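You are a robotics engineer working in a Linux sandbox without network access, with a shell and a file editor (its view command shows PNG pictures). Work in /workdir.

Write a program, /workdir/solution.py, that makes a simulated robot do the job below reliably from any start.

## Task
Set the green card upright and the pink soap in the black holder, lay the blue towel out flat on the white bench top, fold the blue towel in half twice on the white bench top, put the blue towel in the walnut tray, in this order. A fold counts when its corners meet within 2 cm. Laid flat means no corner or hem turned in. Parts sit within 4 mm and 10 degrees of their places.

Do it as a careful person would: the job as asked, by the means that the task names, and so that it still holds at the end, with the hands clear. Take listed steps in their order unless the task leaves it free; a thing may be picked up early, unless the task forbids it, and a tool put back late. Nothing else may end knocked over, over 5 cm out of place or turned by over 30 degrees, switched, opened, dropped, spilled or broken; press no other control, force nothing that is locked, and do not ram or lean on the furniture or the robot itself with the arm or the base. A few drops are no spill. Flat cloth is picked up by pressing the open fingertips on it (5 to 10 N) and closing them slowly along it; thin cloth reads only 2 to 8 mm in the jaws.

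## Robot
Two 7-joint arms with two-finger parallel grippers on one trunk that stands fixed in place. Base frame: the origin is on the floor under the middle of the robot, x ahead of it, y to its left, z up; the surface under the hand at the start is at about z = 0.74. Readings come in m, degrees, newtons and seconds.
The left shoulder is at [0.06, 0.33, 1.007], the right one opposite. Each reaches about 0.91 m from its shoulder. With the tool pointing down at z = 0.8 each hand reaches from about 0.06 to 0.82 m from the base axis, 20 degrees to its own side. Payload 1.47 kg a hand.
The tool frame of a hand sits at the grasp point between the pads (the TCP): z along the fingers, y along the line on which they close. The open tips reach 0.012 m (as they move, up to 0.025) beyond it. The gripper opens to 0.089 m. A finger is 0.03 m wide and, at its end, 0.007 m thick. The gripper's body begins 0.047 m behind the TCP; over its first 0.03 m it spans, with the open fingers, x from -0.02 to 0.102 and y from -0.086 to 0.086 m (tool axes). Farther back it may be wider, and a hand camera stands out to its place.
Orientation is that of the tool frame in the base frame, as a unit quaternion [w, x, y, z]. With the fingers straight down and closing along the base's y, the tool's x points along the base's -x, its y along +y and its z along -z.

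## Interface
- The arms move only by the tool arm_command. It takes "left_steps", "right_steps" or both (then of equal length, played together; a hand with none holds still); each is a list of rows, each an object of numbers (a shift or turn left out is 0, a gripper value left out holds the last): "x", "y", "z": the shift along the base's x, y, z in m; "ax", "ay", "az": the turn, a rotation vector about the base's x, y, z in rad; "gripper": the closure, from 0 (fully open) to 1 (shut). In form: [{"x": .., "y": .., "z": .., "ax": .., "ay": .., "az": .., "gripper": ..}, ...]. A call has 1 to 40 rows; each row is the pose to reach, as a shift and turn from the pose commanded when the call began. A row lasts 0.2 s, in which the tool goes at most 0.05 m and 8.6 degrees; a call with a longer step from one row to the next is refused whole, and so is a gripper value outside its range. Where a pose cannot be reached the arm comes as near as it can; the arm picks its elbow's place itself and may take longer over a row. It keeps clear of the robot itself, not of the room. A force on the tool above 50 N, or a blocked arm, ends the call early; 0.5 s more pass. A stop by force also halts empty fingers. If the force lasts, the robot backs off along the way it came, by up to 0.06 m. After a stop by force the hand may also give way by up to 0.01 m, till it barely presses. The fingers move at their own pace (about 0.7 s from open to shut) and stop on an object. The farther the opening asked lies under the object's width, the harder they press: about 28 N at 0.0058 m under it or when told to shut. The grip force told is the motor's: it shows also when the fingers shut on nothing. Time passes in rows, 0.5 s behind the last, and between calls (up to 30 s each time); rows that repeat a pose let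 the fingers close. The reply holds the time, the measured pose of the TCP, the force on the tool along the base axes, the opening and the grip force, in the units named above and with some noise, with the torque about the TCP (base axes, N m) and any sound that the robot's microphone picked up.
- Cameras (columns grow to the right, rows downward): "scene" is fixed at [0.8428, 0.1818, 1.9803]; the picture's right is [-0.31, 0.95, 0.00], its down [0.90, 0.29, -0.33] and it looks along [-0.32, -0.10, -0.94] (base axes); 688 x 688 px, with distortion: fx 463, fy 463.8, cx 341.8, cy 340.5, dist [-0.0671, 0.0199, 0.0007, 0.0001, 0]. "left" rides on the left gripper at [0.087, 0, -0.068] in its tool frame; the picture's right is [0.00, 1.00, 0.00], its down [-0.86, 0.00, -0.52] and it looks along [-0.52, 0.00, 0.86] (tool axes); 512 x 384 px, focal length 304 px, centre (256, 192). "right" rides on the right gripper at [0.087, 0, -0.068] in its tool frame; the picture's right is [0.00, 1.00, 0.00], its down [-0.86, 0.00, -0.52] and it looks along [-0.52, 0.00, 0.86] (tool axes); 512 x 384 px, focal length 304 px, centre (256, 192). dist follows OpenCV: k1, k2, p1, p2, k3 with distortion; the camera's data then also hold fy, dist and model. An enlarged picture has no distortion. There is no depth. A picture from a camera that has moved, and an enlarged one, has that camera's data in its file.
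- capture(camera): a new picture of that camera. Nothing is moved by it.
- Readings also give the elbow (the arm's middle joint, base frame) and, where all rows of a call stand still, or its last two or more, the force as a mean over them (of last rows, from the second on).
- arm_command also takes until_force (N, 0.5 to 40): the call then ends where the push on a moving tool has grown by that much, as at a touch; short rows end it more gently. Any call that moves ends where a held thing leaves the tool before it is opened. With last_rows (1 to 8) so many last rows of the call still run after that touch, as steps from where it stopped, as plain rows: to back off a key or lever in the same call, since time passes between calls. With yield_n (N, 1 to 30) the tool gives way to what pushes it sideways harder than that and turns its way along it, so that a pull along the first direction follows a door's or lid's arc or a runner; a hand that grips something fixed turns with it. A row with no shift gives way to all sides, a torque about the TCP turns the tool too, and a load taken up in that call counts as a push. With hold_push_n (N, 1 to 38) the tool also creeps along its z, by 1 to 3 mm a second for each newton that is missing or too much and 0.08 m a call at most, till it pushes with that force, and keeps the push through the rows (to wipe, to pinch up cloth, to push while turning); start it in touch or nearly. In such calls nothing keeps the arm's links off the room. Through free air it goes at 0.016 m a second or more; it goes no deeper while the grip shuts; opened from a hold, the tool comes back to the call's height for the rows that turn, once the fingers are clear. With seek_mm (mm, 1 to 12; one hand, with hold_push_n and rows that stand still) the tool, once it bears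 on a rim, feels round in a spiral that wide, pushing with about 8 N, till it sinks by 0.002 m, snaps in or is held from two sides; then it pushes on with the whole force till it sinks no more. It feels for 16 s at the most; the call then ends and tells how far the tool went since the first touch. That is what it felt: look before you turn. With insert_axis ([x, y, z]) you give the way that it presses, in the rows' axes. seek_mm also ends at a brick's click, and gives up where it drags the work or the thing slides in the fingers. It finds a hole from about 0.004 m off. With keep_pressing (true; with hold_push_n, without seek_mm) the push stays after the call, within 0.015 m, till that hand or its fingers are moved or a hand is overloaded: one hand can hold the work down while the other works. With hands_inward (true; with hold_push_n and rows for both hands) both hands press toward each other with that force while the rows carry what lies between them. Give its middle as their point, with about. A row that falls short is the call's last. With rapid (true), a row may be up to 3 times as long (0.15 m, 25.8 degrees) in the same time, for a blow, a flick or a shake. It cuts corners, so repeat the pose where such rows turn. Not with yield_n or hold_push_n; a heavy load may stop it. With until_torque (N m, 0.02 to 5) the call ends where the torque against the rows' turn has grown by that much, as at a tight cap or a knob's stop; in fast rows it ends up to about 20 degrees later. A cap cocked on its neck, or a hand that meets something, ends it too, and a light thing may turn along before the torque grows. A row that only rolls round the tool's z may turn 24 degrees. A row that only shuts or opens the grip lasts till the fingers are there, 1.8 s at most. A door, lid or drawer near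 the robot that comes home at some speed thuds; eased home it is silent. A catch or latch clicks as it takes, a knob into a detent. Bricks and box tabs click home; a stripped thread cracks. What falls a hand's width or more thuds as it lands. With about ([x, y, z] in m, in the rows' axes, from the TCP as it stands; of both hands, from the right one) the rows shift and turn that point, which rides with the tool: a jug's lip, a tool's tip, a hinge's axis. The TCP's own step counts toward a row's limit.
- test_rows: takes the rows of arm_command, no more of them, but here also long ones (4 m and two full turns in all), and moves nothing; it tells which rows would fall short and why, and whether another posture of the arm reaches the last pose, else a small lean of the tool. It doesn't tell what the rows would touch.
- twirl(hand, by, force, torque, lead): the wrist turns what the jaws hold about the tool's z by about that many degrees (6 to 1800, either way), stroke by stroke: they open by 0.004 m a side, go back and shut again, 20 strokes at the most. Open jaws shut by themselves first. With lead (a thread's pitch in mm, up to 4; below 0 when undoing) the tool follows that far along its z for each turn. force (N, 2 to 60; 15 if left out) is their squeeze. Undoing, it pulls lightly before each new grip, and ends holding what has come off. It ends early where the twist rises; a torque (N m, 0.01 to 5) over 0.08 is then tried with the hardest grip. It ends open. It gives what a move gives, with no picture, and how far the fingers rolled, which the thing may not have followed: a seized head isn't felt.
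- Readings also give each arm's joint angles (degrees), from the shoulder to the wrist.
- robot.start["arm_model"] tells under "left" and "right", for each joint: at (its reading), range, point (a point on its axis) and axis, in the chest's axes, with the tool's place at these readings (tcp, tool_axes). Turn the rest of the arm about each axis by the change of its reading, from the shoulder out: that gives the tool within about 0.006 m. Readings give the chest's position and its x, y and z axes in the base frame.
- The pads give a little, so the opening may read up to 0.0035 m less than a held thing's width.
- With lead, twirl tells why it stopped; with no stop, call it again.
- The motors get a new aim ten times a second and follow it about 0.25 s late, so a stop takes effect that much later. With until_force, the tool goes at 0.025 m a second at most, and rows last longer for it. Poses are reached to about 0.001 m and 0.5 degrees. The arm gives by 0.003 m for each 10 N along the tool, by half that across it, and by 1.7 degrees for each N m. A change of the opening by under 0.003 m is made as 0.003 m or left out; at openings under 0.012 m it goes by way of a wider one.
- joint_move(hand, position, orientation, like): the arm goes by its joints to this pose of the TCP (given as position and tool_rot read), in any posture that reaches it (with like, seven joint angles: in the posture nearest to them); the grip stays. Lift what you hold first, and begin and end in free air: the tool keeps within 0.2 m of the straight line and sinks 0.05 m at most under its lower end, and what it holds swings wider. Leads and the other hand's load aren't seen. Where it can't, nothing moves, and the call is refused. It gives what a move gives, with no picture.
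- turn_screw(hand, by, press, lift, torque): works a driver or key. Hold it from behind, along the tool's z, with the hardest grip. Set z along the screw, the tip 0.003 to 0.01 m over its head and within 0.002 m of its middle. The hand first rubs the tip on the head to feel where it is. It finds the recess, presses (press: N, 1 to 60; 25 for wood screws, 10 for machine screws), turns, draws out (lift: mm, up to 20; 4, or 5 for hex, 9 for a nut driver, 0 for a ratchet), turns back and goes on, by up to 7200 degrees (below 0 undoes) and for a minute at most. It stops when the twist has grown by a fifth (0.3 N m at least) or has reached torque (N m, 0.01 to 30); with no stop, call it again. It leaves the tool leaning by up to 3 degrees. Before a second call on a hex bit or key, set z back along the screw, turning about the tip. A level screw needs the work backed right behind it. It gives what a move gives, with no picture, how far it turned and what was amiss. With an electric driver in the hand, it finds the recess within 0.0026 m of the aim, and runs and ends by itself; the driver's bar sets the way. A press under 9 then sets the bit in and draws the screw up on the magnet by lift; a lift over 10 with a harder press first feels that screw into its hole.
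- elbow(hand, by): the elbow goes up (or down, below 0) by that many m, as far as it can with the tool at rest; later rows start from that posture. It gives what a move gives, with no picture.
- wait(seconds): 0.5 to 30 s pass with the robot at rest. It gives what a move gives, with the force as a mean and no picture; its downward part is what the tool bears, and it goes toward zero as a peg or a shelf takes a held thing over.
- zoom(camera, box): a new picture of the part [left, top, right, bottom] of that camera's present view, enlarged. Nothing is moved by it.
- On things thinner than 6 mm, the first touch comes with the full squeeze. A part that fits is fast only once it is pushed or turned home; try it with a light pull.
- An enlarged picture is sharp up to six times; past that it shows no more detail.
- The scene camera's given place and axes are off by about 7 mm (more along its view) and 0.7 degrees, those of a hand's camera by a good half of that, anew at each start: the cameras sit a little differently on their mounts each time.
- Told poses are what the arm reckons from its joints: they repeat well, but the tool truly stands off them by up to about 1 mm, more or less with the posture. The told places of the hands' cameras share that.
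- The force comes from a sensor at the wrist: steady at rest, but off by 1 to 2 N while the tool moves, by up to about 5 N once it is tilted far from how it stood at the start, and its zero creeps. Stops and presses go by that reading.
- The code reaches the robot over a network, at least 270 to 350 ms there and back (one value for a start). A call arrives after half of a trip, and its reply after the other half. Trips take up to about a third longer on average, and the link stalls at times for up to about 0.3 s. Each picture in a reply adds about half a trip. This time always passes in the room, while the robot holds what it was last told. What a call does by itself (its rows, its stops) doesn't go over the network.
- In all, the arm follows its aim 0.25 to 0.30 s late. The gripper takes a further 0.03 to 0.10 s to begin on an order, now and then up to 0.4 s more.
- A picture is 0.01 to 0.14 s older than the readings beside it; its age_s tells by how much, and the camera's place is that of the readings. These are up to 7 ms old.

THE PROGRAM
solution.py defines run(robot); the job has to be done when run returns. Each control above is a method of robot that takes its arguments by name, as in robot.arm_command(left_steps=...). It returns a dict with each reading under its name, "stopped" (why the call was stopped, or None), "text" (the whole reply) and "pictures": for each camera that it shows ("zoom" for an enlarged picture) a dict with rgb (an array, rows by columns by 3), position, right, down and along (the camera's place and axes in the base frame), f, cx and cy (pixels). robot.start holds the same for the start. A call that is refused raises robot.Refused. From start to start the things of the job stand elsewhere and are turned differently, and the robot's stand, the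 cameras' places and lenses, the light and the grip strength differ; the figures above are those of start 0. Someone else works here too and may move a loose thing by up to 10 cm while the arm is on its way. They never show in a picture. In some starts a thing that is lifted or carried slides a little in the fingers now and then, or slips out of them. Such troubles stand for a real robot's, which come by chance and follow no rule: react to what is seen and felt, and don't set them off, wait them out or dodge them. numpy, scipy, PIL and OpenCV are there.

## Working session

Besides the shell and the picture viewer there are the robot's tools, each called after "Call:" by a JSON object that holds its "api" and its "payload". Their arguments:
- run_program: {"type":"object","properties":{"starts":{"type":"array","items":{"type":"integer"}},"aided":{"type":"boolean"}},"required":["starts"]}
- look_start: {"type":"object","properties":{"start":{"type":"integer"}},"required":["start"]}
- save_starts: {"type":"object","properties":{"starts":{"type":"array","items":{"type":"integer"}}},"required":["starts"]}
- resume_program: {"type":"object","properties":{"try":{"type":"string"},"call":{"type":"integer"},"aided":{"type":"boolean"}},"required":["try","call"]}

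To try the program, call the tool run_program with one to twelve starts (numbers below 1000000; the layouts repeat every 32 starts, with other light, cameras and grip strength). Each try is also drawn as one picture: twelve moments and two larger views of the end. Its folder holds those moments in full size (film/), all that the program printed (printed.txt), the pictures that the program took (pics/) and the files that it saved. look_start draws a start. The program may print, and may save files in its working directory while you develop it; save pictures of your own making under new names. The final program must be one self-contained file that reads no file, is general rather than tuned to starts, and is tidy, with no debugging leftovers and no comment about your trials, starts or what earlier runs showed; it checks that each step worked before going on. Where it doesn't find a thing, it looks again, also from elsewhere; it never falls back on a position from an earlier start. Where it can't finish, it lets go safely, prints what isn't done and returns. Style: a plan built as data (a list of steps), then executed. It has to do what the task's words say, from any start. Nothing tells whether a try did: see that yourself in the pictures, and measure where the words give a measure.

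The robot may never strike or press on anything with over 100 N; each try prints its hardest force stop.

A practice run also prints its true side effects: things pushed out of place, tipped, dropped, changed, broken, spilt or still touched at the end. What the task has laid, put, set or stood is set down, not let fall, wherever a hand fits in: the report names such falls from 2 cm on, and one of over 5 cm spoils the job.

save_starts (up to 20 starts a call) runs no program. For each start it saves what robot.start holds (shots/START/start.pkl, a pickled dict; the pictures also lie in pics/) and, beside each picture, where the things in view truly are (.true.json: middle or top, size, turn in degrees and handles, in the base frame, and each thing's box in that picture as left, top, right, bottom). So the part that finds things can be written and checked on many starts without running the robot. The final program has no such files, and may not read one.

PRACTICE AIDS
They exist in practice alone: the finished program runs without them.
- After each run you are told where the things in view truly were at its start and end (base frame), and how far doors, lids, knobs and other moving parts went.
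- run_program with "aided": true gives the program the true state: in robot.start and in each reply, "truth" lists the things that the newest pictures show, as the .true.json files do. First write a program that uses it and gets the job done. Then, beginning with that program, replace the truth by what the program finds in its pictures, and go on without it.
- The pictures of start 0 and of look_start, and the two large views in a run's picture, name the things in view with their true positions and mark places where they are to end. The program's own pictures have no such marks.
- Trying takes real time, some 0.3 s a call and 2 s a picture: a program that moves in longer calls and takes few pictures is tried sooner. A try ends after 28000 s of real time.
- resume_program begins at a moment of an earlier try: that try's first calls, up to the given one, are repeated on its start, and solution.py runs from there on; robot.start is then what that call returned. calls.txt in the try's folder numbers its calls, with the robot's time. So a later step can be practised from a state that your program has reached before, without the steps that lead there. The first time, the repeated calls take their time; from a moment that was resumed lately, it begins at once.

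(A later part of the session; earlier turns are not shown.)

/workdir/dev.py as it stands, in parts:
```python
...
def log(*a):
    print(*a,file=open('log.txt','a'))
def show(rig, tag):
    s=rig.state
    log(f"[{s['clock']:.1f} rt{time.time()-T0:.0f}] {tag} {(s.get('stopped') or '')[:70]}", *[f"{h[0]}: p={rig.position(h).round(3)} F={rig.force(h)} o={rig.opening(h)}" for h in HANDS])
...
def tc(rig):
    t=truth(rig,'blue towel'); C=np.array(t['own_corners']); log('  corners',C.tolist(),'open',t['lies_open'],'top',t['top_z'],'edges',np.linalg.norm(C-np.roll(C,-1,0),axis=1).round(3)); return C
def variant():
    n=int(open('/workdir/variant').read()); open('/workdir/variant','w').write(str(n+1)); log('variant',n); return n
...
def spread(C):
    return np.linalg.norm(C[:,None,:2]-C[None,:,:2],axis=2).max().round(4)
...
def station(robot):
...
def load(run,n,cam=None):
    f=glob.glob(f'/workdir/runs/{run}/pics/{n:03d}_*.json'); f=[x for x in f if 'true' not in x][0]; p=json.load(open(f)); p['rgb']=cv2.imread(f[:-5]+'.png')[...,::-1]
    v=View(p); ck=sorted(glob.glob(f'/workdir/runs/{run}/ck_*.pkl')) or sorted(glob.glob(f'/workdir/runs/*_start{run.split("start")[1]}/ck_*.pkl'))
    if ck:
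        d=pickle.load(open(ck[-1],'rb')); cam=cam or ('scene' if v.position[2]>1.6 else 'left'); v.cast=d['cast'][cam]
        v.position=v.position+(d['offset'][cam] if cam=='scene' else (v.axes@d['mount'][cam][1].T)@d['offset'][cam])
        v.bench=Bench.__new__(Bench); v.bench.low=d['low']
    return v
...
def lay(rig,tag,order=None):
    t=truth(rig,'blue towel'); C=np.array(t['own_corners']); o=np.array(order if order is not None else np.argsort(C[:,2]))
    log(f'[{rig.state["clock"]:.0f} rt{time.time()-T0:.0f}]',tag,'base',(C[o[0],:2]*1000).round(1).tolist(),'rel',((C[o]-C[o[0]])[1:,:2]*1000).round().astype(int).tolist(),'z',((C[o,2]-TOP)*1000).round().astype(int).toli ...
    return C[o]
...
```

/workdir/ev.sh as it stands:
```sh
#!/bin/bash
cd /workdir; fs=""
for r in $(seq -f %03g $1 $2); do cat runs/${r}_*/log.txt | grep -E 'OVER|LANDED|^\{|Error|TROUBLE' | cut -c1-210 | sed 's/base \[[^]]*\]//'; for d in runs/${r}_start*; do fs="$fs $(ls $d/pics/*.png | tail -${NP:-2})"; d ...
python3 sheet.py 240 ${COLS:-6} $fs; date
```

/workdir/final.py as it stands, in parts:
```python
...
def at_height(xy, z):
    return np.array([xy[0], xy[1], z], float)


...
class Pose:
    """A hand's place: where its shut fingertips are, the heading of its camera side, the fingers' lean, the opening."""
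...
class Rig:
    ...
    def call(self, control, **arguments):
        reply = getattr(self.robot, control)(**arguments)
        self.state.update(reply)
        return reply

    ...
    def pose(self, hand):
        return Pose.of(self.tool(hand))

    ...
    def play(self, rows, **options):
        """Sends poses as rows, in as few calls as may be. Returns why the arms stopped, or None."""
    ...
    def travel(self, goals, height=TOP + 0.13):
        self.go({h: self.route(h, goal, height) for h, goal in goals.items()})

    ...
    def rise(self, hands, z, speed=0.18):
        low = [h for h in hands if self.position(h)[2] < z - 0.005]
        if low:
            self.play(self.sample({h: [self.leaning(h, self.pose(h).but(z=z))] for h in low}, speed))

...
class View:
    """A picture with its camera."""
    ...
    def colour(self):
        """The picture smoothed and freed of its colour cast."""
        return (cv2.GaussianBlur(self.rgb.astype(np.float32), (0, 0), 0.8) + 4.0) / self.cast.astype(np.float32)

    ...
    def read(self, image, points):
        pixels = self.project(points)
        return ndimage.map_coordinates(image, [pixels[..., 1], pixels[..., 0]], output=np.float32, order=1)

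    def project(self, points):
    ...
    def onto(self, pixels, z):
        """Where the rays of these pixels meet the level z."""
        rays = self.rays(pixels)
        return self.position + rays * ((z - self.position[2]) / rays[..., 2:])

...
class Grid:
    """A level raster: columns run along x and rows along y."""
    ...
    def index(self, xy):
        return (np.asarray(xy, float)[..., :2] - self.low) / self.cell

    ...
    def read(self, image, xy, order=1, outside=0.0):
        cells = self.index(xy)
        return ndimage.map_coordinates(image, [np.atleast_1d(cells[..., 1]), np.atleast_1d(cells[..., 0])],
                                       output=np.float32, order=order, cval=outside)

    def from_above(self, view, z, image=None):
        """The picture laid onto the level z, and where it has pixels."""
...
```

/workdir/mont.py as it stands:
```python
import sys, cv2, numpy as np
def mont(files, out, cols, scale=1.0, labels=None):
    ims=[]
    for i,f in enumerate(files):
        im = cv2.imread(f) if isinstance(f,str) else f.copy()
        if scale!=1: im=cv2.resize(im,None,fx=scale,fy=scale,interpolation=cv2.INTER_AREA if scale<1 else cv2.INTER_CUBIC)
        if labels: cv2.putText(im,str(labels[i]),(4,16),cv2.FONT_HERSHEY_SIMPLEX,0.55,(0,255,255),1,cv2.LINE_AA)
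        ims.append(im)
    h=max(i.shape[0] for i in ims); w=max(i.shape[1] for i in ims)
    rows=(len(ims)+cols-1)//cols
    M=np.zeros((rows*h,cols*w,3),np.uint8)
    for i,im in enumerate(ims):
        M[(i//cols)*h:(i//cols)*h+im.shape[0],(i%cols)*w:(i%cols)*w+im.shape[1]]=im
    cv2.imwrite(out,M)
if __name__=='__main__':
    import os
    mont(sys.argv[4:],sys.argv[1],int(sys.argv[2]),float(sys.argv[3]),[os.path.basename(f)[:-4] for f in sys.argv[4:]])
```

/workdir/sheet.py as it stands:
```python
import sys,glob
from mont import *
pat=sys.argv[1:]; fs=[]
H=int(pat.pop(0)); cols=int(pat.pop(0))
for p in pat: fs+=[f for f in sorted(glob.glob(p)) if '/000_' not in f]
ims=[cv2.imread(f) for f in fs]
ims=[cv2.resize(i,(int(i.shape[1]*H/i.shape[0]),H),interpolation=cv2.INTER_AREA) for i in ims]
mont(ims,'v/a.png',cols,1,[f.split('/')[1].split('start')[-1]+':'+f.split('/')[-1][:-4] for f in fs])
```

Call:
{"api": "resume_program", "payload": {"try": "087_start57", "call": 233, "aided": true}}

```text
start 57: the program ran to its end; ended at 576 s after 17 calls; force stops 0; side effects: none; picture: runs/101_start57/film.png
truly, at the start (base frame, m): black holder middle [0.454, 0.364, 0.755], turned 7.0 degrees; green card middle [0.608, 0.286, 0.783], turned -75.0 degrees; pink soap middle [0.418, 0.2, 0.749], turned -164.0 degrees; blue towel middle [0.457, 0.03, 0.761], its own corners [[0.387, 0.034, 0.743], [0.47, -0.077, 0.743], [0.591, 0.126, 0.743], [0.344, 0.035, 0.766]], 28% lying open; white bench top top [0.629, 0.0, 0.74], turned -90.0 degrees; tray top [0.563, -0.332, 0.745], turned -75.0 degrees; cream card middle [0.648, 0.297, 0.783], turned -75.0 degrees; oak card rack middle [0.649, 0.297, 0.751], turned -75.0 degrees; red card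 middle [0.689, 0.309, 0.783], turned -75.0 degrees; walnut tray middle [0.563, -0.332, 0.752], turned -75.0 degrees
truly, at the end (base frame, m): black holder middle [0.454, 0.364, 0.755], turned 7.0 degrees; green card middle [0.45, 0.398, 0.791], turned 7.0 degrees; pink soap middle [0.456, 0.346, 0.765], turned -173.0 degrees; blue towel middle [0.52, 0.065, 0.752], its own corners [[0.639, 0.15, 0.758], [0.631, 0.155, 0.75], [0.632, 0.147, 0.743], [0.499, -0.067, 0.743]], 32% lying open; white bench top top [0.629, 0.0, 0.74], turned -90.0 degrees; tray top [0.563, -0.332, 0.745], turned -75.0 degrees; cream card middle [0.649, 0.297, 0.783], turned -75.0 degrees; oak card rack middle [0.649, 0.298, 0.751], turned -75.0 degrees; red card middle [0.689, 0.309, 0.783], turned -75.0 degrees
```

Call:
{"api": "resume_program", "payload": {"try": "087_start57", "call": 233, "aided": true}}

```text
start 57: the program ran to its end; ended at 569 s after 17 calls; force stops 0; side effects: none; picture: runs/102_start57/film.png
truly, at the start (base frame, m): black holder middle [0.454, 0.364, 0.755], turned 7.0 degrees; green card middle [0.608, 0.286, 0.783], turned -75.0 degrees; pink soap middle [0.418, 0.2, 0.749], turned -164.0 degrees; blue towel middle [0.457, 0.03, 0.761], its own corners [[0.387, 0.034, 0.743], [0.47, -0.077, 0.743], [0.591, 0.126, 0.743], [0.344, 0.035, 0.766]], 28% lying open; white bench top top [0.629, 0.0, 0.74], turned -90.0 degrees; tray top [0.563, -0.332, 0.745], turned -75.0 degrees; cream card middle [0.648, 0.297, 0.783], turned -75.0 degrees; oak card rack middle [0.649, 0.297, 0.751], turned -75.0 degrees; red card middle [0.689, 0.309, 0.783], turned -75.0 degrees; walnut tray middle [0.563, -0.332, 0.752], turned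 -75.0 degrees
truly, at the end (base frame, m): black holder middle [0.454, 0.364, 0.755], turned 7.0 degrees; green card middle [0.45, 0.398, 0.791], turned 7.0 degrees; pink soap middle [0.456, 0.346, 0.765], turned -173.0 degrees; blue towel middle [0.529, 0.054, 0.752], its own corners [[0.637, 0.042, 0.767], [0.642, 0.143, 0.751], [0.643, 0.134, 0.743], [0.511, -0.085, 0.747]], 33% lying open; white bench top top [0.629, 0.0, 0.74], turned -90.0 degrees; tray top [0.563, -0.332, 0.745], turned -75.0 degrees; cream card middle [0.649, 0.297, 0.783], turned -75.0 degrees; oak card rack middle [0.649, 0.298, 0.751], turned -75.0 degrees; red card middle [0.689, 0.309, 0.783], turned -75.0 degrees; walnut tray middle [0.563, -0.332, 0.752], turned -75.0 degrees
```

Call:
{"api": "resume_program", "payload": {"try": "087_start57", "call": 233, "aided": true}}

```text
start 57: the program ran to its end; ended at 574 s after 17 calls; force stops 0; side effects: none; picture: runs/103_start57/film.png
truly, at the start (base frame, m): black holder middle [0.454, 0.364, 0.755], turned 7.0 degrees; green card middle [0.608, 0.286, 0.783], turned -75.0 degrees; pink soap middle [0.418, 0.2, 0.749], turned -164.0 degrees; blue towel middle [0.457, 0.03, 0.761], its own corners [[0.387, 0.034, 0.743], [0.47, -0.077, 0.743], [0.591, 0.126, 0.743], [0.344, 0.035, 0.766]], 28% lying open; white bench top top [0.629, 0.0, 0.74], turned -90.0 degrees; tray top [0.563, -0.332, 0.745], turned -75.0 degrees; cream card middle [0.648, 0.297, 0.783], turned -75.0 degrees; oak card rack middle [0.649, 0.297, 0.751], turned -75.0 degrees; red card middle [0.689, 0.309, 0.783], turned -75.0 degrees; walnut tray middle [0.563, -0.332, 0.752], turned -75.0 degrees
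truly, at the end (base frame, m): black holder middle [0.454, 0.364, 0.755], turned 7.0 degrees; green card middle [0.45, 0.398, 0.791], turned 7.0 degrees; pink soap middle [0.456, 0.346, 0.765], turned -173.0 degrees; blue towel middle [0.516, 0.056, 0.752], its own corners [[0.595, 0.145, 0.755], [0.627, 0.146, 0.75], [0.628, 0.138, 0.743], [0.589, 0.129, 0.761]], 29% lying open; white bench top top [0.629, 0.0, 0.74], turned -90.0 degrees; tray top [0.563, -0.332, 0.745], turned -75.0 degrees; cream card middle [0.649, 0.297, 0.783], turned -75.0 degrees; oak card rack middle [0.649, 0.298, 0.751], turned -75.0 degrees; red card middle [0.689, 0.309, 0.783], turned -75.0 degrees
```

```bash
cd /workdir; ./ev.sh 100 103; python3 sheet.py 260 4 $(for r in 100 101 102 103; do ls runs/${r}_*/pics/*_right.png | grep -v /000; ls runs/${r}_*/pics/*.png | tail -1; done)
```

```text
{'inset': 0.029, 'tilt': 7, 'short': 0.06}
  OVER rel [[-1, 9], [-29, -81], [9, -56]] z [3, 11, 49, 59] hands [[-20, -50], [-181, -54]] seen [-1.0, 10.0]  [0.0074, 0.0152]
[575 rt65] LANDED  rel [[-1, 8], [14, 10], [6, -5]] z [3, 10, 15, 20] SPREAD 17.2 top 0.775
{'inset': 0.029, 'tilt': 7, 'sweep': 0, 'short': 0.06}
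[576 rt84] LANDED  rel [[133, 214], [132, 222], [140, 217]] z [3, 3, 10, 18] SPREAD 258.3 top 0.786
{'inset': 0.042, 'tilt': 0, 'sweep': 0, 'short': 0.075, 'z': 0.07}
[568 rt82] LANDED  rel [[-132, -219], [-1, 9], [-6, -92]] z [3, 7, 11, 27] SPREAD 263.0 top 0.786
{'sweep': -0.021}
  OVER rel [[-1, 8], [-2, -46], [8, -45]] z [3, 11, 72, 75] hands [[-19, -45], [-181, -50]] seen [-2.0, 11.0]  [0.0047, 0.0047]
[573 rt73] LANDED  rel [[-1, 8], [-33, 7], [-39, -9]] z [3, 10, 15, 21] SPREAD 41.6 top 0.787
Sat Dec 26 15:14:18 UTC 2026ls: cannot access 'runs/100_*/pics/*_right.png': No such file or directory
ls: cannot access 'runs/101_*/pics/*_right.png': No such file or directory
ls: cannot access 'runs/102_*/pics/*_right.png': No such file or directory
```

View /workdir/v/a.png

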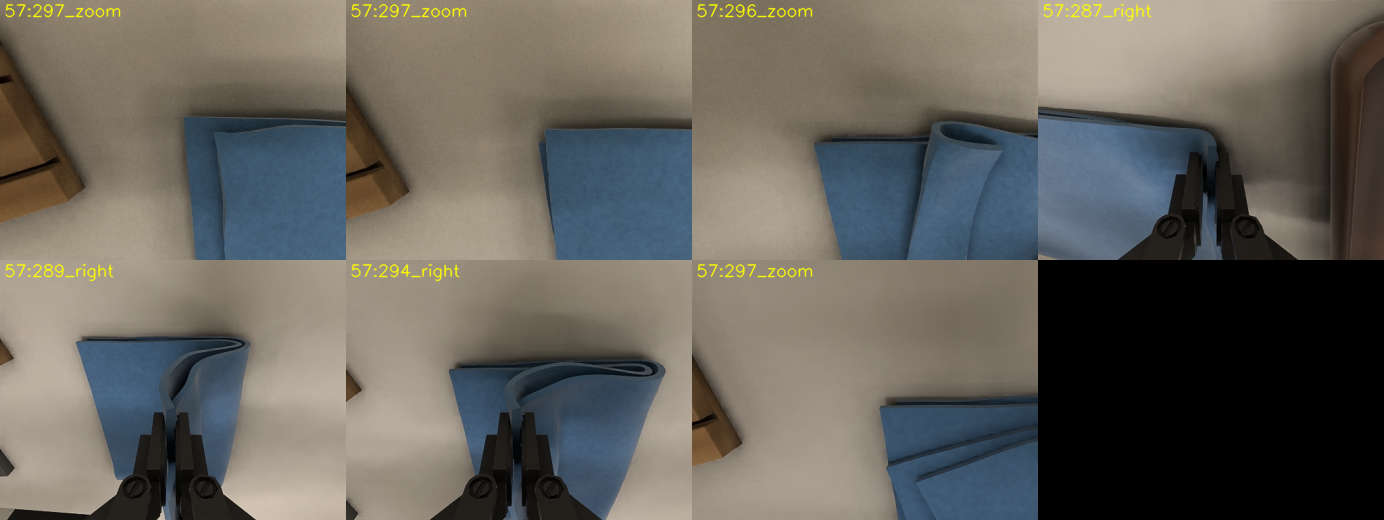

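```bash
cd /workdir; cat >> dev.py <<'EOF'
def nudge(rig,h,C,d,F,op,tilt,inx=0.025,gap=0.004,n=4):
    # left finger's inner face `gap` beyond the top layer's edge
    P=Pose(at_height(C[3,:2]+(-inx,gap-op/2),TOP+0.036),0,(0,-tilt),opening=op)
    rig.travel({h:P},TOP+0.06)
    rig.play({h:[P]*3+[P.but((0,d*s/2,0),opening=op-d*s) for s in np.linspace(0,1,n+1)[1:]]+[P.but((0,d/2,0))]},hold_push_n=F); show(rig,'nudged')
    rig.call('capture',camera=h); lay(rig,'held',[3,0,1,2])
    rig.rise([h],TOP+0.09,0.08); rig.call('capture',camera=h); return lay(rig,f'F{F} d{d} op{op} tilt{tilt}',[3,0,1,2])
EOF
cat > solution.py <<'EOF'
exec(open('/workdir/dev.py').read())
def run(robot):
    st,_=station(robot); rig=st.rig; h='right'; O=[3,0,1,2]
    rig.call('capture',camera='scene'); C=lay(rig,'start',O)
    for d,F,op,tilt in ((0.008,4,0.05,7),(-0.008,4,0.05,7),(0.012,8,0.05,7)):
        C=nudge(rig,h,C,d,F,op,tilt)
EOF
```

```text
(no output)
```

Call:
{"api": "resume_program", "payload": {"try": "087_start57", "call": 140, "aided": true}}

```text
start 57: the program ran to its end; ended at 320 s after 16 calls; force stops 0; side effects: none; picture: runs/104_start57/film.png
truly, at the start (base frame, m): black holder middle [0.454, 0.364, 0.755], turned 7.0 degrees; green card middle [0.608, 0.286, 0.783], turned -75.0 degrees; pink soap middle [0.418, 0.2, 0.749], turned -164.0 degrees; blue towel middle [0.457, 0.03, 0.761], its own corners [[0.387, 0.034, 0.743], [0.47, -0.077, 0.743], [0.591, 0.126, 0.743], [0.344, 0.035, 0.766]], 28% lying open; white bench top top [0.629, 0.0, 0.74], turned -90.0 degrees; tray top [0.563, -0.332, 0.745], turned -75.0 degrees; cream card middle [0.648, 0.297, 0.783], turned -75.0 degrees; oak card rack middle [0.649, 0.297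, 0.751], turned -75.0 degrees; red card middle [0.689, 0.309, 0.783], turned -75.0 degrees; walnut tray middle [0.563, -0.332, 0.752], turned -75.0 degrees
truly, at the end (base frame, m): black holder middle [0.454, 0.364, 0.755], turned 7.0 degrees; green card middle [0.45, 0.398, 0.791], turned 7.0 degrees; pink soap middle [0.456, 0.346, 0.765], turned -173.0 degrees; blue towel middle [0.52, 0.101, 0.752], its own corners [[0.621, 0.177, 0.75], [0.632, 0.168, 0.753], [0.629, 0.153, 0.761], [0.627, 0.169, 0.743]], 27% lying open; white bench top top [0.629, 0.0, 0.74], turned -90.0 degrees; tray top [0.563, -0.332, 0.745], turned -75.0 degrees; cream card middle [0.649, 0.297, 0.783], turned -75.0 degrees; oak card rack middle [0.649, 0.298, 0.751], turned -75.0 degrees; red card middle [0.689, 0.309, 0.783], turned -75.0 degrees
```

```bash
cd /workdir; cut -c1-230 runs/104*/log.txt | sed 's/ l: p=.* r: / r: /'; python3 sheet.py 300 4 'runs/104*/pics/*_right.png'
```

```text
resumed /workdir/runs/087_start57/ck_140.pkl
[299 rt2] start base [627.0, 169.0] rel [[-6, 8], [5, -1], [2, -16]] z [3, 10, 13, 21] SPREAD 25.3 top 0.775
   TEXT 143 clock: 305.6 left_position: [0.2998, 0.5198, 1.0251] left_tool_rot: [0.001, 0.944, 0.329, 0.001] left_ft_force: [0.2, 0.1, 0.9] left_ft_torque: [-0.02, 0.03, 0.0] left_opening: 0.0402 left_finger_force: 0.0 left_joint 
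[305.6 rt6] nudged  r: p=[0.604 0.132 0.776] F=[ 0.  -0.4 -0.2] o=0.0503
[306 rt6] held base [627.0, 169.0] rel [[-6, 8], [5, -1], [2, -16]] z [3, 10, 13, 21] SPREAD 25.3 top 0.775
[308 rt8] F4 d0.008 op0.05 tilt7 base [627.0, 169.0] rel [[-6, 8], [5, -1], [2, -16]] z [3, 10, 13, 21] SPREAD 25.3 top 0.775
   TEXT 148 clock: 311.0 left_position: [0.2998, 0.5199, 1.025] left_tool_rot: [0.001, 0.944, 0.329, 0.001] left_ft_force: [-0.4, -0.2, 0.4] left_ft_torque: [0.01, -0.06, 0.0] left_opening: 0.0402 left_finger_force: 0.0 left_joint
[311.0 rt10] nudged  r: p=[0.605 0.131 0.778] F=[ 0.  -0.7  0.7] o=0.0503
[311 rt11] held base [627.0, 169.0] rel [[-6, 8], [5, -1], [2, -16]] z [3, 10, 13, 21] SPREAD 25.3 top 0.775
[313 rt13] F4 d-0.008 op0.05 tilt7 base [627.0, 169.0] rel [[-6, 8], [5, -1], [2, -16]] z [3, 10, 13, 21] SPREAD 25.3 top 0.775
   TEXT 153 clock: 316.6 left_position: [0.2998, 0.5204, 1.0249] left_tool_rot: [0.001, 0.944, 0.33, 0.001] left_ft_force: [-0.3, -0.1, 1.0] left_ft_torque: [0.01, -0.05, 0.0] left_opening: 0.0402 left_finger_force: 0.1 left_joint
[316.6 rt14] nudged  r: p=[0.603 0.132 0.773] F=[-0.4 -0.1 -0.3] o=0.0503
[317 rt15] held base [627.0, 169.0] rel [[-6, 8], [5, -1], [2, -16]] z [3, 10, 13, 21] SPREAD 25.3 top 0.775
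[319 rt17] F8 d0.012 op0.05 tilt7 base [627.0, 169.0] rel [[-6, 8], [5, -1], [2, -16]] z [3, 10, 13, 21] SPREAD 25.3 top 0.775
```

View /workdir/v/a.png

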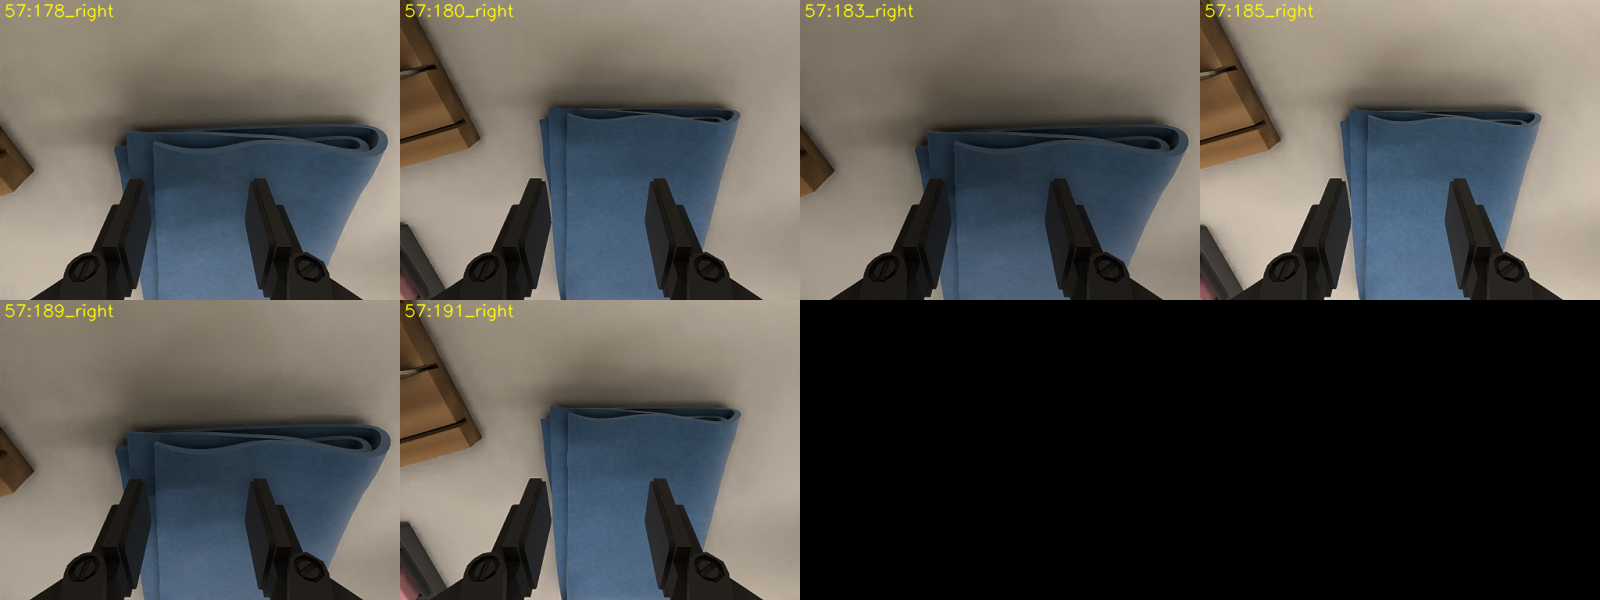

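```bash
cd /workdir; sed -i "s/h='right'; O/h='left'; O/" solution.py; sed -i 's/gap-op\/2),TOP+0.036)/gap-op\/2),TOP+0.026)/' dev.py
```

```text
(no output)
```

Call:
{"api": "resume_program", "payload": {"try": "087_start57", "call": 140, "aided": true}}

```text
start 57: the program ran to its end; ended at 324 s after 16 calls; force stops 0; side effects: none; picture: runs/105_start57/film.png
truly, at the start (base frame, m): black holder middle [0.454, 0.364, 0.755], turned 7.0 degrees; green card middle [0.608, 0.286, 0.783], turned -75.0 degrees; pink soap middle [0.418, 0.2, 0.749], turned -164.0 degrees; blue towel middle [0.457, 0.03, 0.761], its own corners [[0.387, 0.034, 0.743], [0.47, -0.077, 0.743], [0.591, 0.126, 0.743], [0.344, 0.035, 0.766]], 28% lying open; white bench top top [0.629, 0.0, 0.74], turned -90.0 degrees; tray top [0.563, -0.332, 0.745], turned -75.0 degrees; cream card middle [0.648, 0.297, 0.783], turned -75.0 degrees; oak card rack middle [0.649, 0.297, 0.751], turned -75.0 degrees; red card middle [0.689, 0.309, 0.783], turned -75.0 degrees; walnut tray middle [0.563, -0.332, 0.752], turned -75.0 degrees
truly, at the end (base frame, m): black holder middle [0.454, 0.364, 0.755], turned 7.0 degrees; green card middle [0.45, 0.398, 0.791], turned 7.0 degrees; pink soap middle [0.456, 0.346, 0.765], turned -173.0 degrees; blue towel middle [0.52, 0.101, 0.752], its own corners [[0.62, 0.177, 0.75], [0.632, 0.168, 0.753], [0.629, 0.154, 0.76], [0.626, 0.168, 0.743]], 26% lying open; white bench top top [0.629, 0.0, 0.74], turned -90.0 degrees; tray top [0.563, -0.332, 0.745], turned -75.0 degrees; oak card rack middle [0.649, 0.298, 0.751], turned -75.0 degrees; red card middle [0.689, 0.309, 0.783], turned -75.0 degrees; walnut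 tray middle [0.563, -0.332, 0.752], turned -75.0 degrees
```

```bash
cd /workdir; cut -c1-230 runs/105*/log.txt | sed 's/ r: p=.*//'; python3 sheet.py 300 4 'runs/105*/pics/*_left.png'
```

```text
resumed /workdir/runs/087_start57/ck_140.pkl
[299 rt2] start base [627.0, 169.0] rel [[-6, 8], [5, -1], [2, -16]] z [3, 10, 13, 21] SPREAD 25.3 top 0.775
[306.4 rt10] nudged  l: p=[0.604 0.136 0.758] F=[0.5 0.1 1.3] o=0.0413
[306 rt11] held base [627.0, 167.0] rel [[-6, 9], [5, 0], [2, -15]] z [3, 8, 11, 19] SPREAD 25.3 top 0.775
[309 rt16] F4 d0.008 op0.05 tilt7 base [627.0, 169.0] rel [[-6, 8], [5, -1], [2, -17]] z [3, 10, 12, 21] SPREAD 26.2 top 0.775
[313.9 rt23] nudged  l: p=[0.604 0.126 0.757] F=[-0.1  0.6  1. ] o=0.0589
[314 rt24] held base [627.0, 168.0] rel [[-6, 8], [5, -1], [3, -18]] z [3, 9, 13, 20] SPREAD 27.5 top 0.776
[316 rt28] F4 d-0.008 op0.05 tilt7 base [627.0, 169.0] rel [[-6, 8], [5, -1], [3, -18]] z [3, 10, 12, 20] SPREAD 27.5 top 0.775
[320.9 rt35] nudged  l: p=[0.606 0.132 0.753] F=[-1.  -0.7  6.6] o=0.0378
[321 rt37] held base [627.0, 163.0] rel [[-6, 8], [5, 0], [3, -16]] z [2, 6, 7, 13] SPREAD 25.6 top 0.775
[323 rt42] F8 d0.012 op0.05 tilt7 base [626.0, 168.0] rel [[-6, 9], [6, 0], [3, -14]] z [3, 10, 13, 20] SPREAD 24.7 top 0.775
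```

View /workdir/v/a.png

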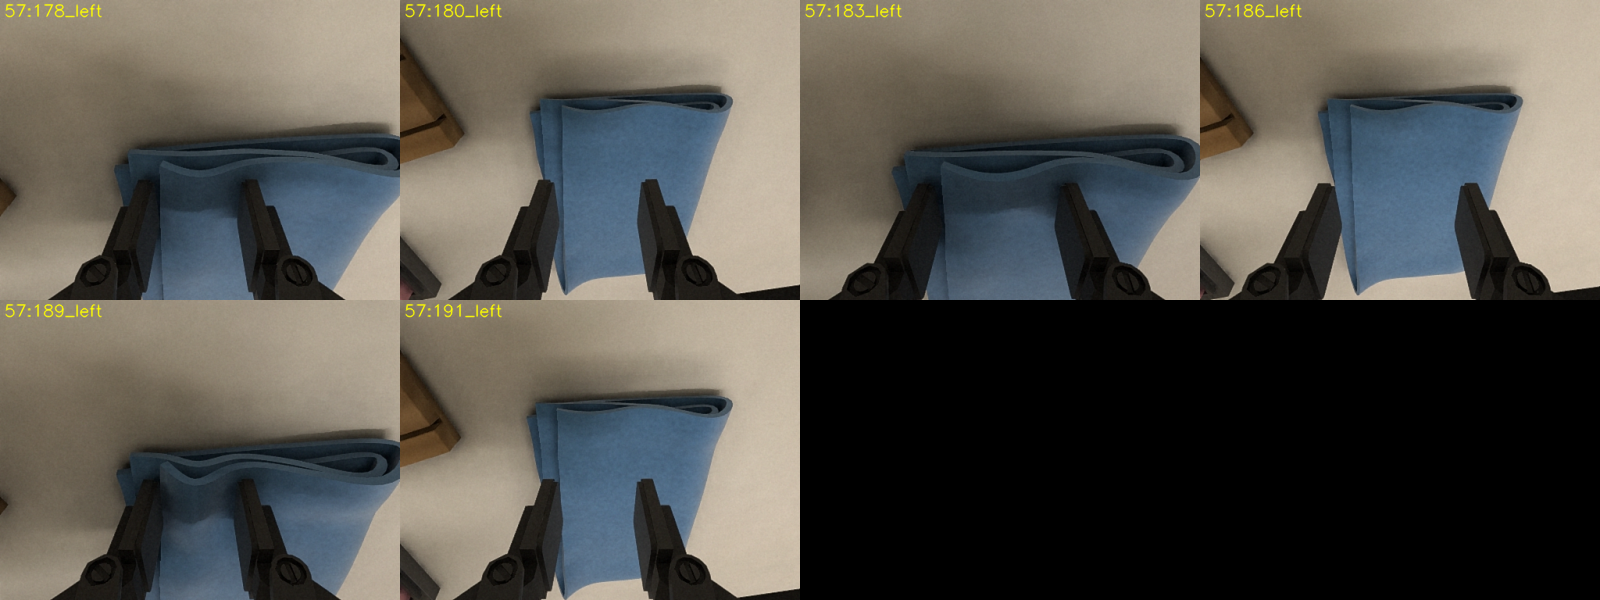

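```bash
cd /workdir; cat >> dev.py <<'EOF'
def worm(rig,h,C,d,F,op,inx=0.025,inset=0.012,n=5):
    P=Pose(at_height(C[3,:2]+(-inx,-inset-op/2),TOP+0.018),0,opening=op)
    rig.travel({h:P},TOP+0.06); S=np.linspace(0,1,n+1)[1:]
    rig.play({h:[P]*4+[P.but((0,d*s/2,0),opening=op-d*s) for s in S]+[P.but((0,d/2+d*s/2,0),opening=op-d+d*s) for s in S]+[P.but((0,d,0))]},hold_push_n=F); show(rig,'wormed')
    rig.call('capture',camera=h); lay(rig,'held',[3,0,1,2])
    rig.rise([h],TOP+0.09,0.08); rig.call('capture',camera=h); return lay(rig,f'worm F{F} d{d} op{op}',[3,0,1,2])
def tug(rig,h,C,d,F,op,inx=0.022,inset=0.01,z=0.04,n=4):
    P=Pose(at_height(C[3,:2]+(-inx,-inset-op/2),TOP+0.018),0,opening=op)
    rig.travel({h:P},TOP+0.06); S=np.linspace(0,1,n+1)[1:]
    rig.play({h:[P]*4+[P.but(opening=op-op*s) for s in S]},hold_push_n=F); show(rig,'pinched')
    rig.go({h:[P.but(z=TOP+z),P.but((0,d,0),z=TOP+z),P.but((0,d,0),z=TOP+0.028)]},0.05)
    rig.call('capture',camera=h); lay(rig,'held',[3,0,1,2])
    Q=rig.pose(h); rig.play({h:[Q.but((0,op*s/2,0),opening=0.008+op*s) for s in S]})
    rig.rise([h],TOP+0.09,0.08); rig.call('capture',camera=h); return lay(rig,f'tug F{F} d{d} op{op}',[3,0,1,2])
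EOF
cat > solution.py <<'EOF'
exec(open('/workdir/dev.py').read())
def run(robot):
    st,_=station(robot); rig=st.rig; h='left'; O=[3,0,1,2]
    rig.call('capture',camera='scene'); C=lay(rig,'start',O)
    if variant()==0:
        for d,F,op in ((0.015,4,0.04),(0.015,8,0.04)): C=worm(rig,h,C,d,F,op)
    else:
        for d,F,op in ((0.0,5,0.04),(0.0,8,0.04)): C=tug(rig,h,C,d,F,op)
EOF
echo 0 > variant
```

```text
(no output)
```

Call:
{"api": "resume_program", "payload": {"try": "087_start57", "call": 140, "aided": true}}

```text
start 57: the program ran to its end; ended at 319 s after 11 calls; force stops 0; side effects: none; picture: runs/106_start57/film.png
truly, at the start (base frame, m): black holder middle [0.454, 0.364, 0.755], turned 7.0 degrees; green card middle [0.608, 0.286, 0.783], turned -75.0 degrees; pink soap middle [0.418, 0.2, 0.749], turned -164.0 degrees; blue towel middle [0.457, 0.03, 0.761], its own corners [[0.387, 0.034, 0.743], [0.47, -0.077, 0.743], [0.591, 0.126, 0.743], [0.344, 0.035, 0.766]], 28% lying open; white bench top top [0.629, 0.0, 0.74], turned -90.0 degrees; tray top [0.563, -0.332, 0.745], turned -75.0 degrees; cream card middle [0.648, 0.297, 0.783], turned -75.0 degrees; oak card rack middle [0.649, 0.297, 0.751], turned -75.0 degrees; red card middle [0.689, 0.309, 0.783], turned -75.0 degrees; walnut tray middle [0.563, -0.332, 0.752], turned -75.0 degrees
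truly, at the end (base frame, m): black holder middle [0.454, 0.364, 0.755], turned 7.0 degrees; green card middle [0.45, 0.398, 0.791], turned 7.0 degrees; pink soap middle [0.456, 0.346, 0.765], turned -173.0 degrees; blue towel middle [0.523, 0.111, 0.752], its own corners [[0.618, 0.194, 0.75], [0.63, 0.186, 0.753], [0.628, 0.181, 0.761], [0.625, 0.187, 0.743]], 27% lying open; white bench top top [0.629, 0.0, 0.74], turned -90.0 degrees; tray top [0.563, -0.332, 0.745], turned -75.0 degrees; cream card middle [0.649, 0.297, 0.783], turned -75.0 degrees; oak card rack middle [0.649, 0.298, 0.751], turned -75.0 degrees; red card middle [0.689, 0.309, 0.783], turned -75.0 degrees; walnut tray middle [0.563, -0.332, 0.752], turned -75.0 degrees
```

Call:
{"api": "resume_program", "payload": {"try": "087_start57", "call": 140, "aided": true}}

```text
start 57: the program ran to its end; ended at 327 s after 15 calls; force stops 0; side effects: none; picture: runs/107_start57/film.png
truly, at the start (base frame, m): black holder middle [0.454, 0.364, 0.755], turned 7.0 degrees; green card middle [0.608, 0.286, 0.783], turned -75.0 degrees; pink soap middle [0.418, 0.2, 0.749], turned -164.0 degrees; blue towel middle [0.457, 0.03, 0.761], its own corners [[0.387, 0.034, 0.743], [0.47, -0.077, 0.743], [0.591, 0.126, 0.743], [0.344, 0.035, 0.766]], 28% lying open; white bench top top [0.629, 0.0, 0.74], turned -90.0 degrees; tray top [0.563, -0.332, 0.745], turned -75.0 degrees; cream card middle [0.648, 0.297, 0.783], turned -75.0 degrees; oak card rack middle [0.649, 0.297, 0.751], turned -75.0 degrees; red card middle [0.689, 0.309, 0.783], turned -75.0 degrees; walnut tray middle [0.563, -0.332, 0.752], turned -75.0 degrees
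truly, at the end (base frame, m): black holder middle [0.454, 0.364, 0.755], turned 7.0 degrees; green card middle [0.45, 0.398, 0.791], turned 7.0 degrees; pink soap middle [0.456, 0.346, 0.765], turned -173.0 degrees; blue towel middle [0.521, 0.106, 0.752], its own corners [[0.616, 0.187, 0.75], [0.627, 0.18, 0.753], [0.63, 0.151, 0.759], [0.622, 0.18, 0.743]], 27% lying open; white bench top top [0.629, 0.0, 0.74], turned -90.0 degrees; tray top [0.563, -0.332, 0.745], turned -75.0 degrees; cream card middle [0.649, 0.297, 0.783], turned -75.0 degrees; oak card rack middle [0.649, 0.298, 0.751], turned -75.0 degrees; red card middle [0.689, 0.309, 0.783], turned -75.0 degrees; walnut tray middle [0.563, -0.332, 0.752], turned -75.0 degrees
```

```bash
cd /workdir; cut -c1-230 runs/10[67]*/log.txt | sed 's/ r: p=.*//'; python3 sheet.py 300 4 'runs/10[67]*/pics/*_left.png'
```

```text
resumed /workdir/runs/087_start57/ck_140.pkl
[299 rt2] start base [627.0, 169.0] rel [[-6, 8], [5, -1], [2, -16]] z [3, 10, 13, 21] SPREAD 25.3 top 0.775
variant 0
[307.8 rt17] wormed  l: p=[0.604 0.137 0.756] F=[-0.4 -0.9  3.4] o=0.0398
[308 rt18] held base [627.0, 176.0] rel [[-6, 9], [4, -1], [2, -7]] z [2, 5, 6, 13] SPREAD 17.9 top 0.775
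[310 rt22] worm F4 d0.015 op0.04 base [626.0, 177.0] rel [[-6, 8], [5, -1], [3, -8]] z [3, 10, 13, 21] SPREAD 18.4 top 0.775
[316.2 rt37] wormed  l: p=[0.605 0.149 0.753] F=[-0.3 -0.9  7.2] o=0.0406
[316 rt39] held base [627.0, 183.0] rel [[-6, 8], [5, -1], [3, -8]] z [2, 4, 6, 12] SPREAD 18.4 top 0.775
[319 rt45] worm F8 d0.015 op0.04 base [625.0, 187.0] rel [[-7, 7], [5, -1], [3, -6]] z [3, 10, 13, 21] SPREAD 16.4 top 0.775
resumed /workdir/runs/087_start57/ck_140.pkl
[299 rt2] start base [627.0, 169.0] rel [[-6, 8], [5, -1], [2, -16]] z [3, 10, 13, 21] SPREAD 25.3 top 0.775
variant 1
[308.0 rt21] pinched  l: p=[0.608 0.122 0.756] F=[ 0.5 -0.7  4.7] o=0.0043
[310 rt29] held base [623.0, 175.0] rel [[-5, 8], [5, -1], [2, -33]] z [3, 10, 13, 19] SPREAD 41.6 top 0.778
[314 rt39] tug F5 d0.0 op0.04 base [623.0, 175.0] rel [[-5, 8], [6, 0], [5, -23]] z [3, 10, 13, 19] SPREAD 32.6 top 0.776
[320.1 rt55] pinched  l: p=[0.608 0.122 0.753] F=[-0.4 -0.6  8.1] o=0.0047
[322 rt64] held base [622.0, 180.0] rel [[-6, 7], [5, 0], [5, -39]] z [3, 11, 13, 18] SPREAD 47.3 top 0.782
[326 rt74] tug F8 d0.0 op0.04 base [622.0, 180.0] rel [[-6, 7], [5, 0], [8, -29]] z [3, 10, 13, 19] SPREAD 38.6 top 0.777
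```

View /workdir/v/a.png

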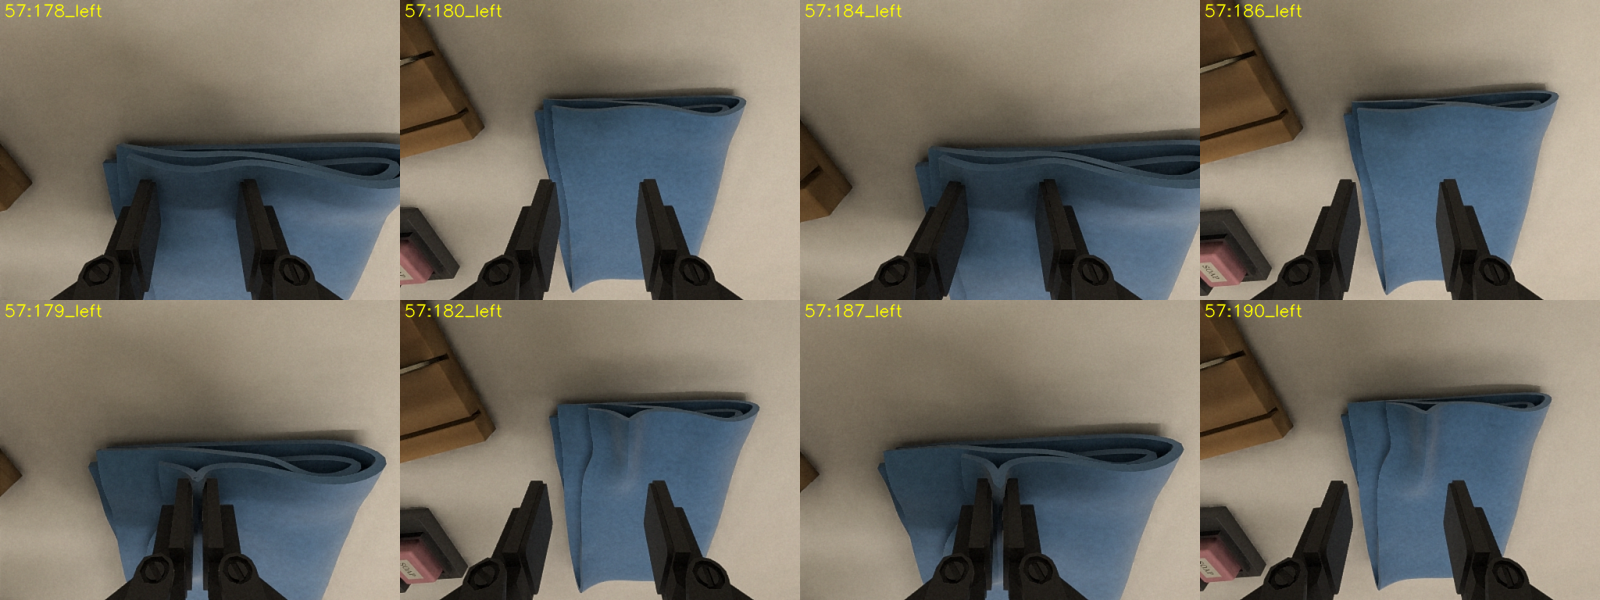

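```bash
cd /workdir; cat > t22.py <<'EOF'
exec(open('/workdir/dev.py').read())
from mont import mont
def undump(f):
    d=pickle.load(open(f,'rb')); v=View.__new__(View); v.__dict__.update(d['view']); return v,d
if __name__=='__main__':
  ims=[];names=[]
  for f in sorted(glob.glob('runs/*/d_*.pkl')):
    if 'over' in f or 'scene' in f: continue
    v,d=undump(f); C=np.array(d['truth']['own_corners'])
    if spread(C)>0.1 or np.linalg.norm(C[:,:2].mean(0)-d['base'])>0.06: continue
    g=Grid(d['base']-(0.06,0.06),d['base']+(0.03,0.03),0.0004); L=np.log(g.from_above(v,TOP+0.022,v.colour[...,2])[0])
    gy=ndimage.gaussian_filter(L,(1.5,6),order=(1,0))/0.4; gx=ndimage.gaussian_filter(L,(6,1.5),order=(0,1))/0.4
    im=np.dstack([np.clip(128+gy*1500,0,255)]*3).astype(np.uint8); im2=np.ascontiguousarray(g.from_above(v,TOP+0.022)[0][...,::-1])
    for c in C:
        q=v.onto(v.project(c+UP*0.0015),TOP+0.022); cv2.circle(im2,tuple(np.round(g.index(q)).astype(int).tolist()),2,(0,0,255),-1)
    ims.append(np.hstack([im2,im])); names.append(f[5:8]+f[-10:-4])
  mont(ims,'v/a.png',4,1,names)
EOF
python3 t22.py
```

```text
(no output)
```

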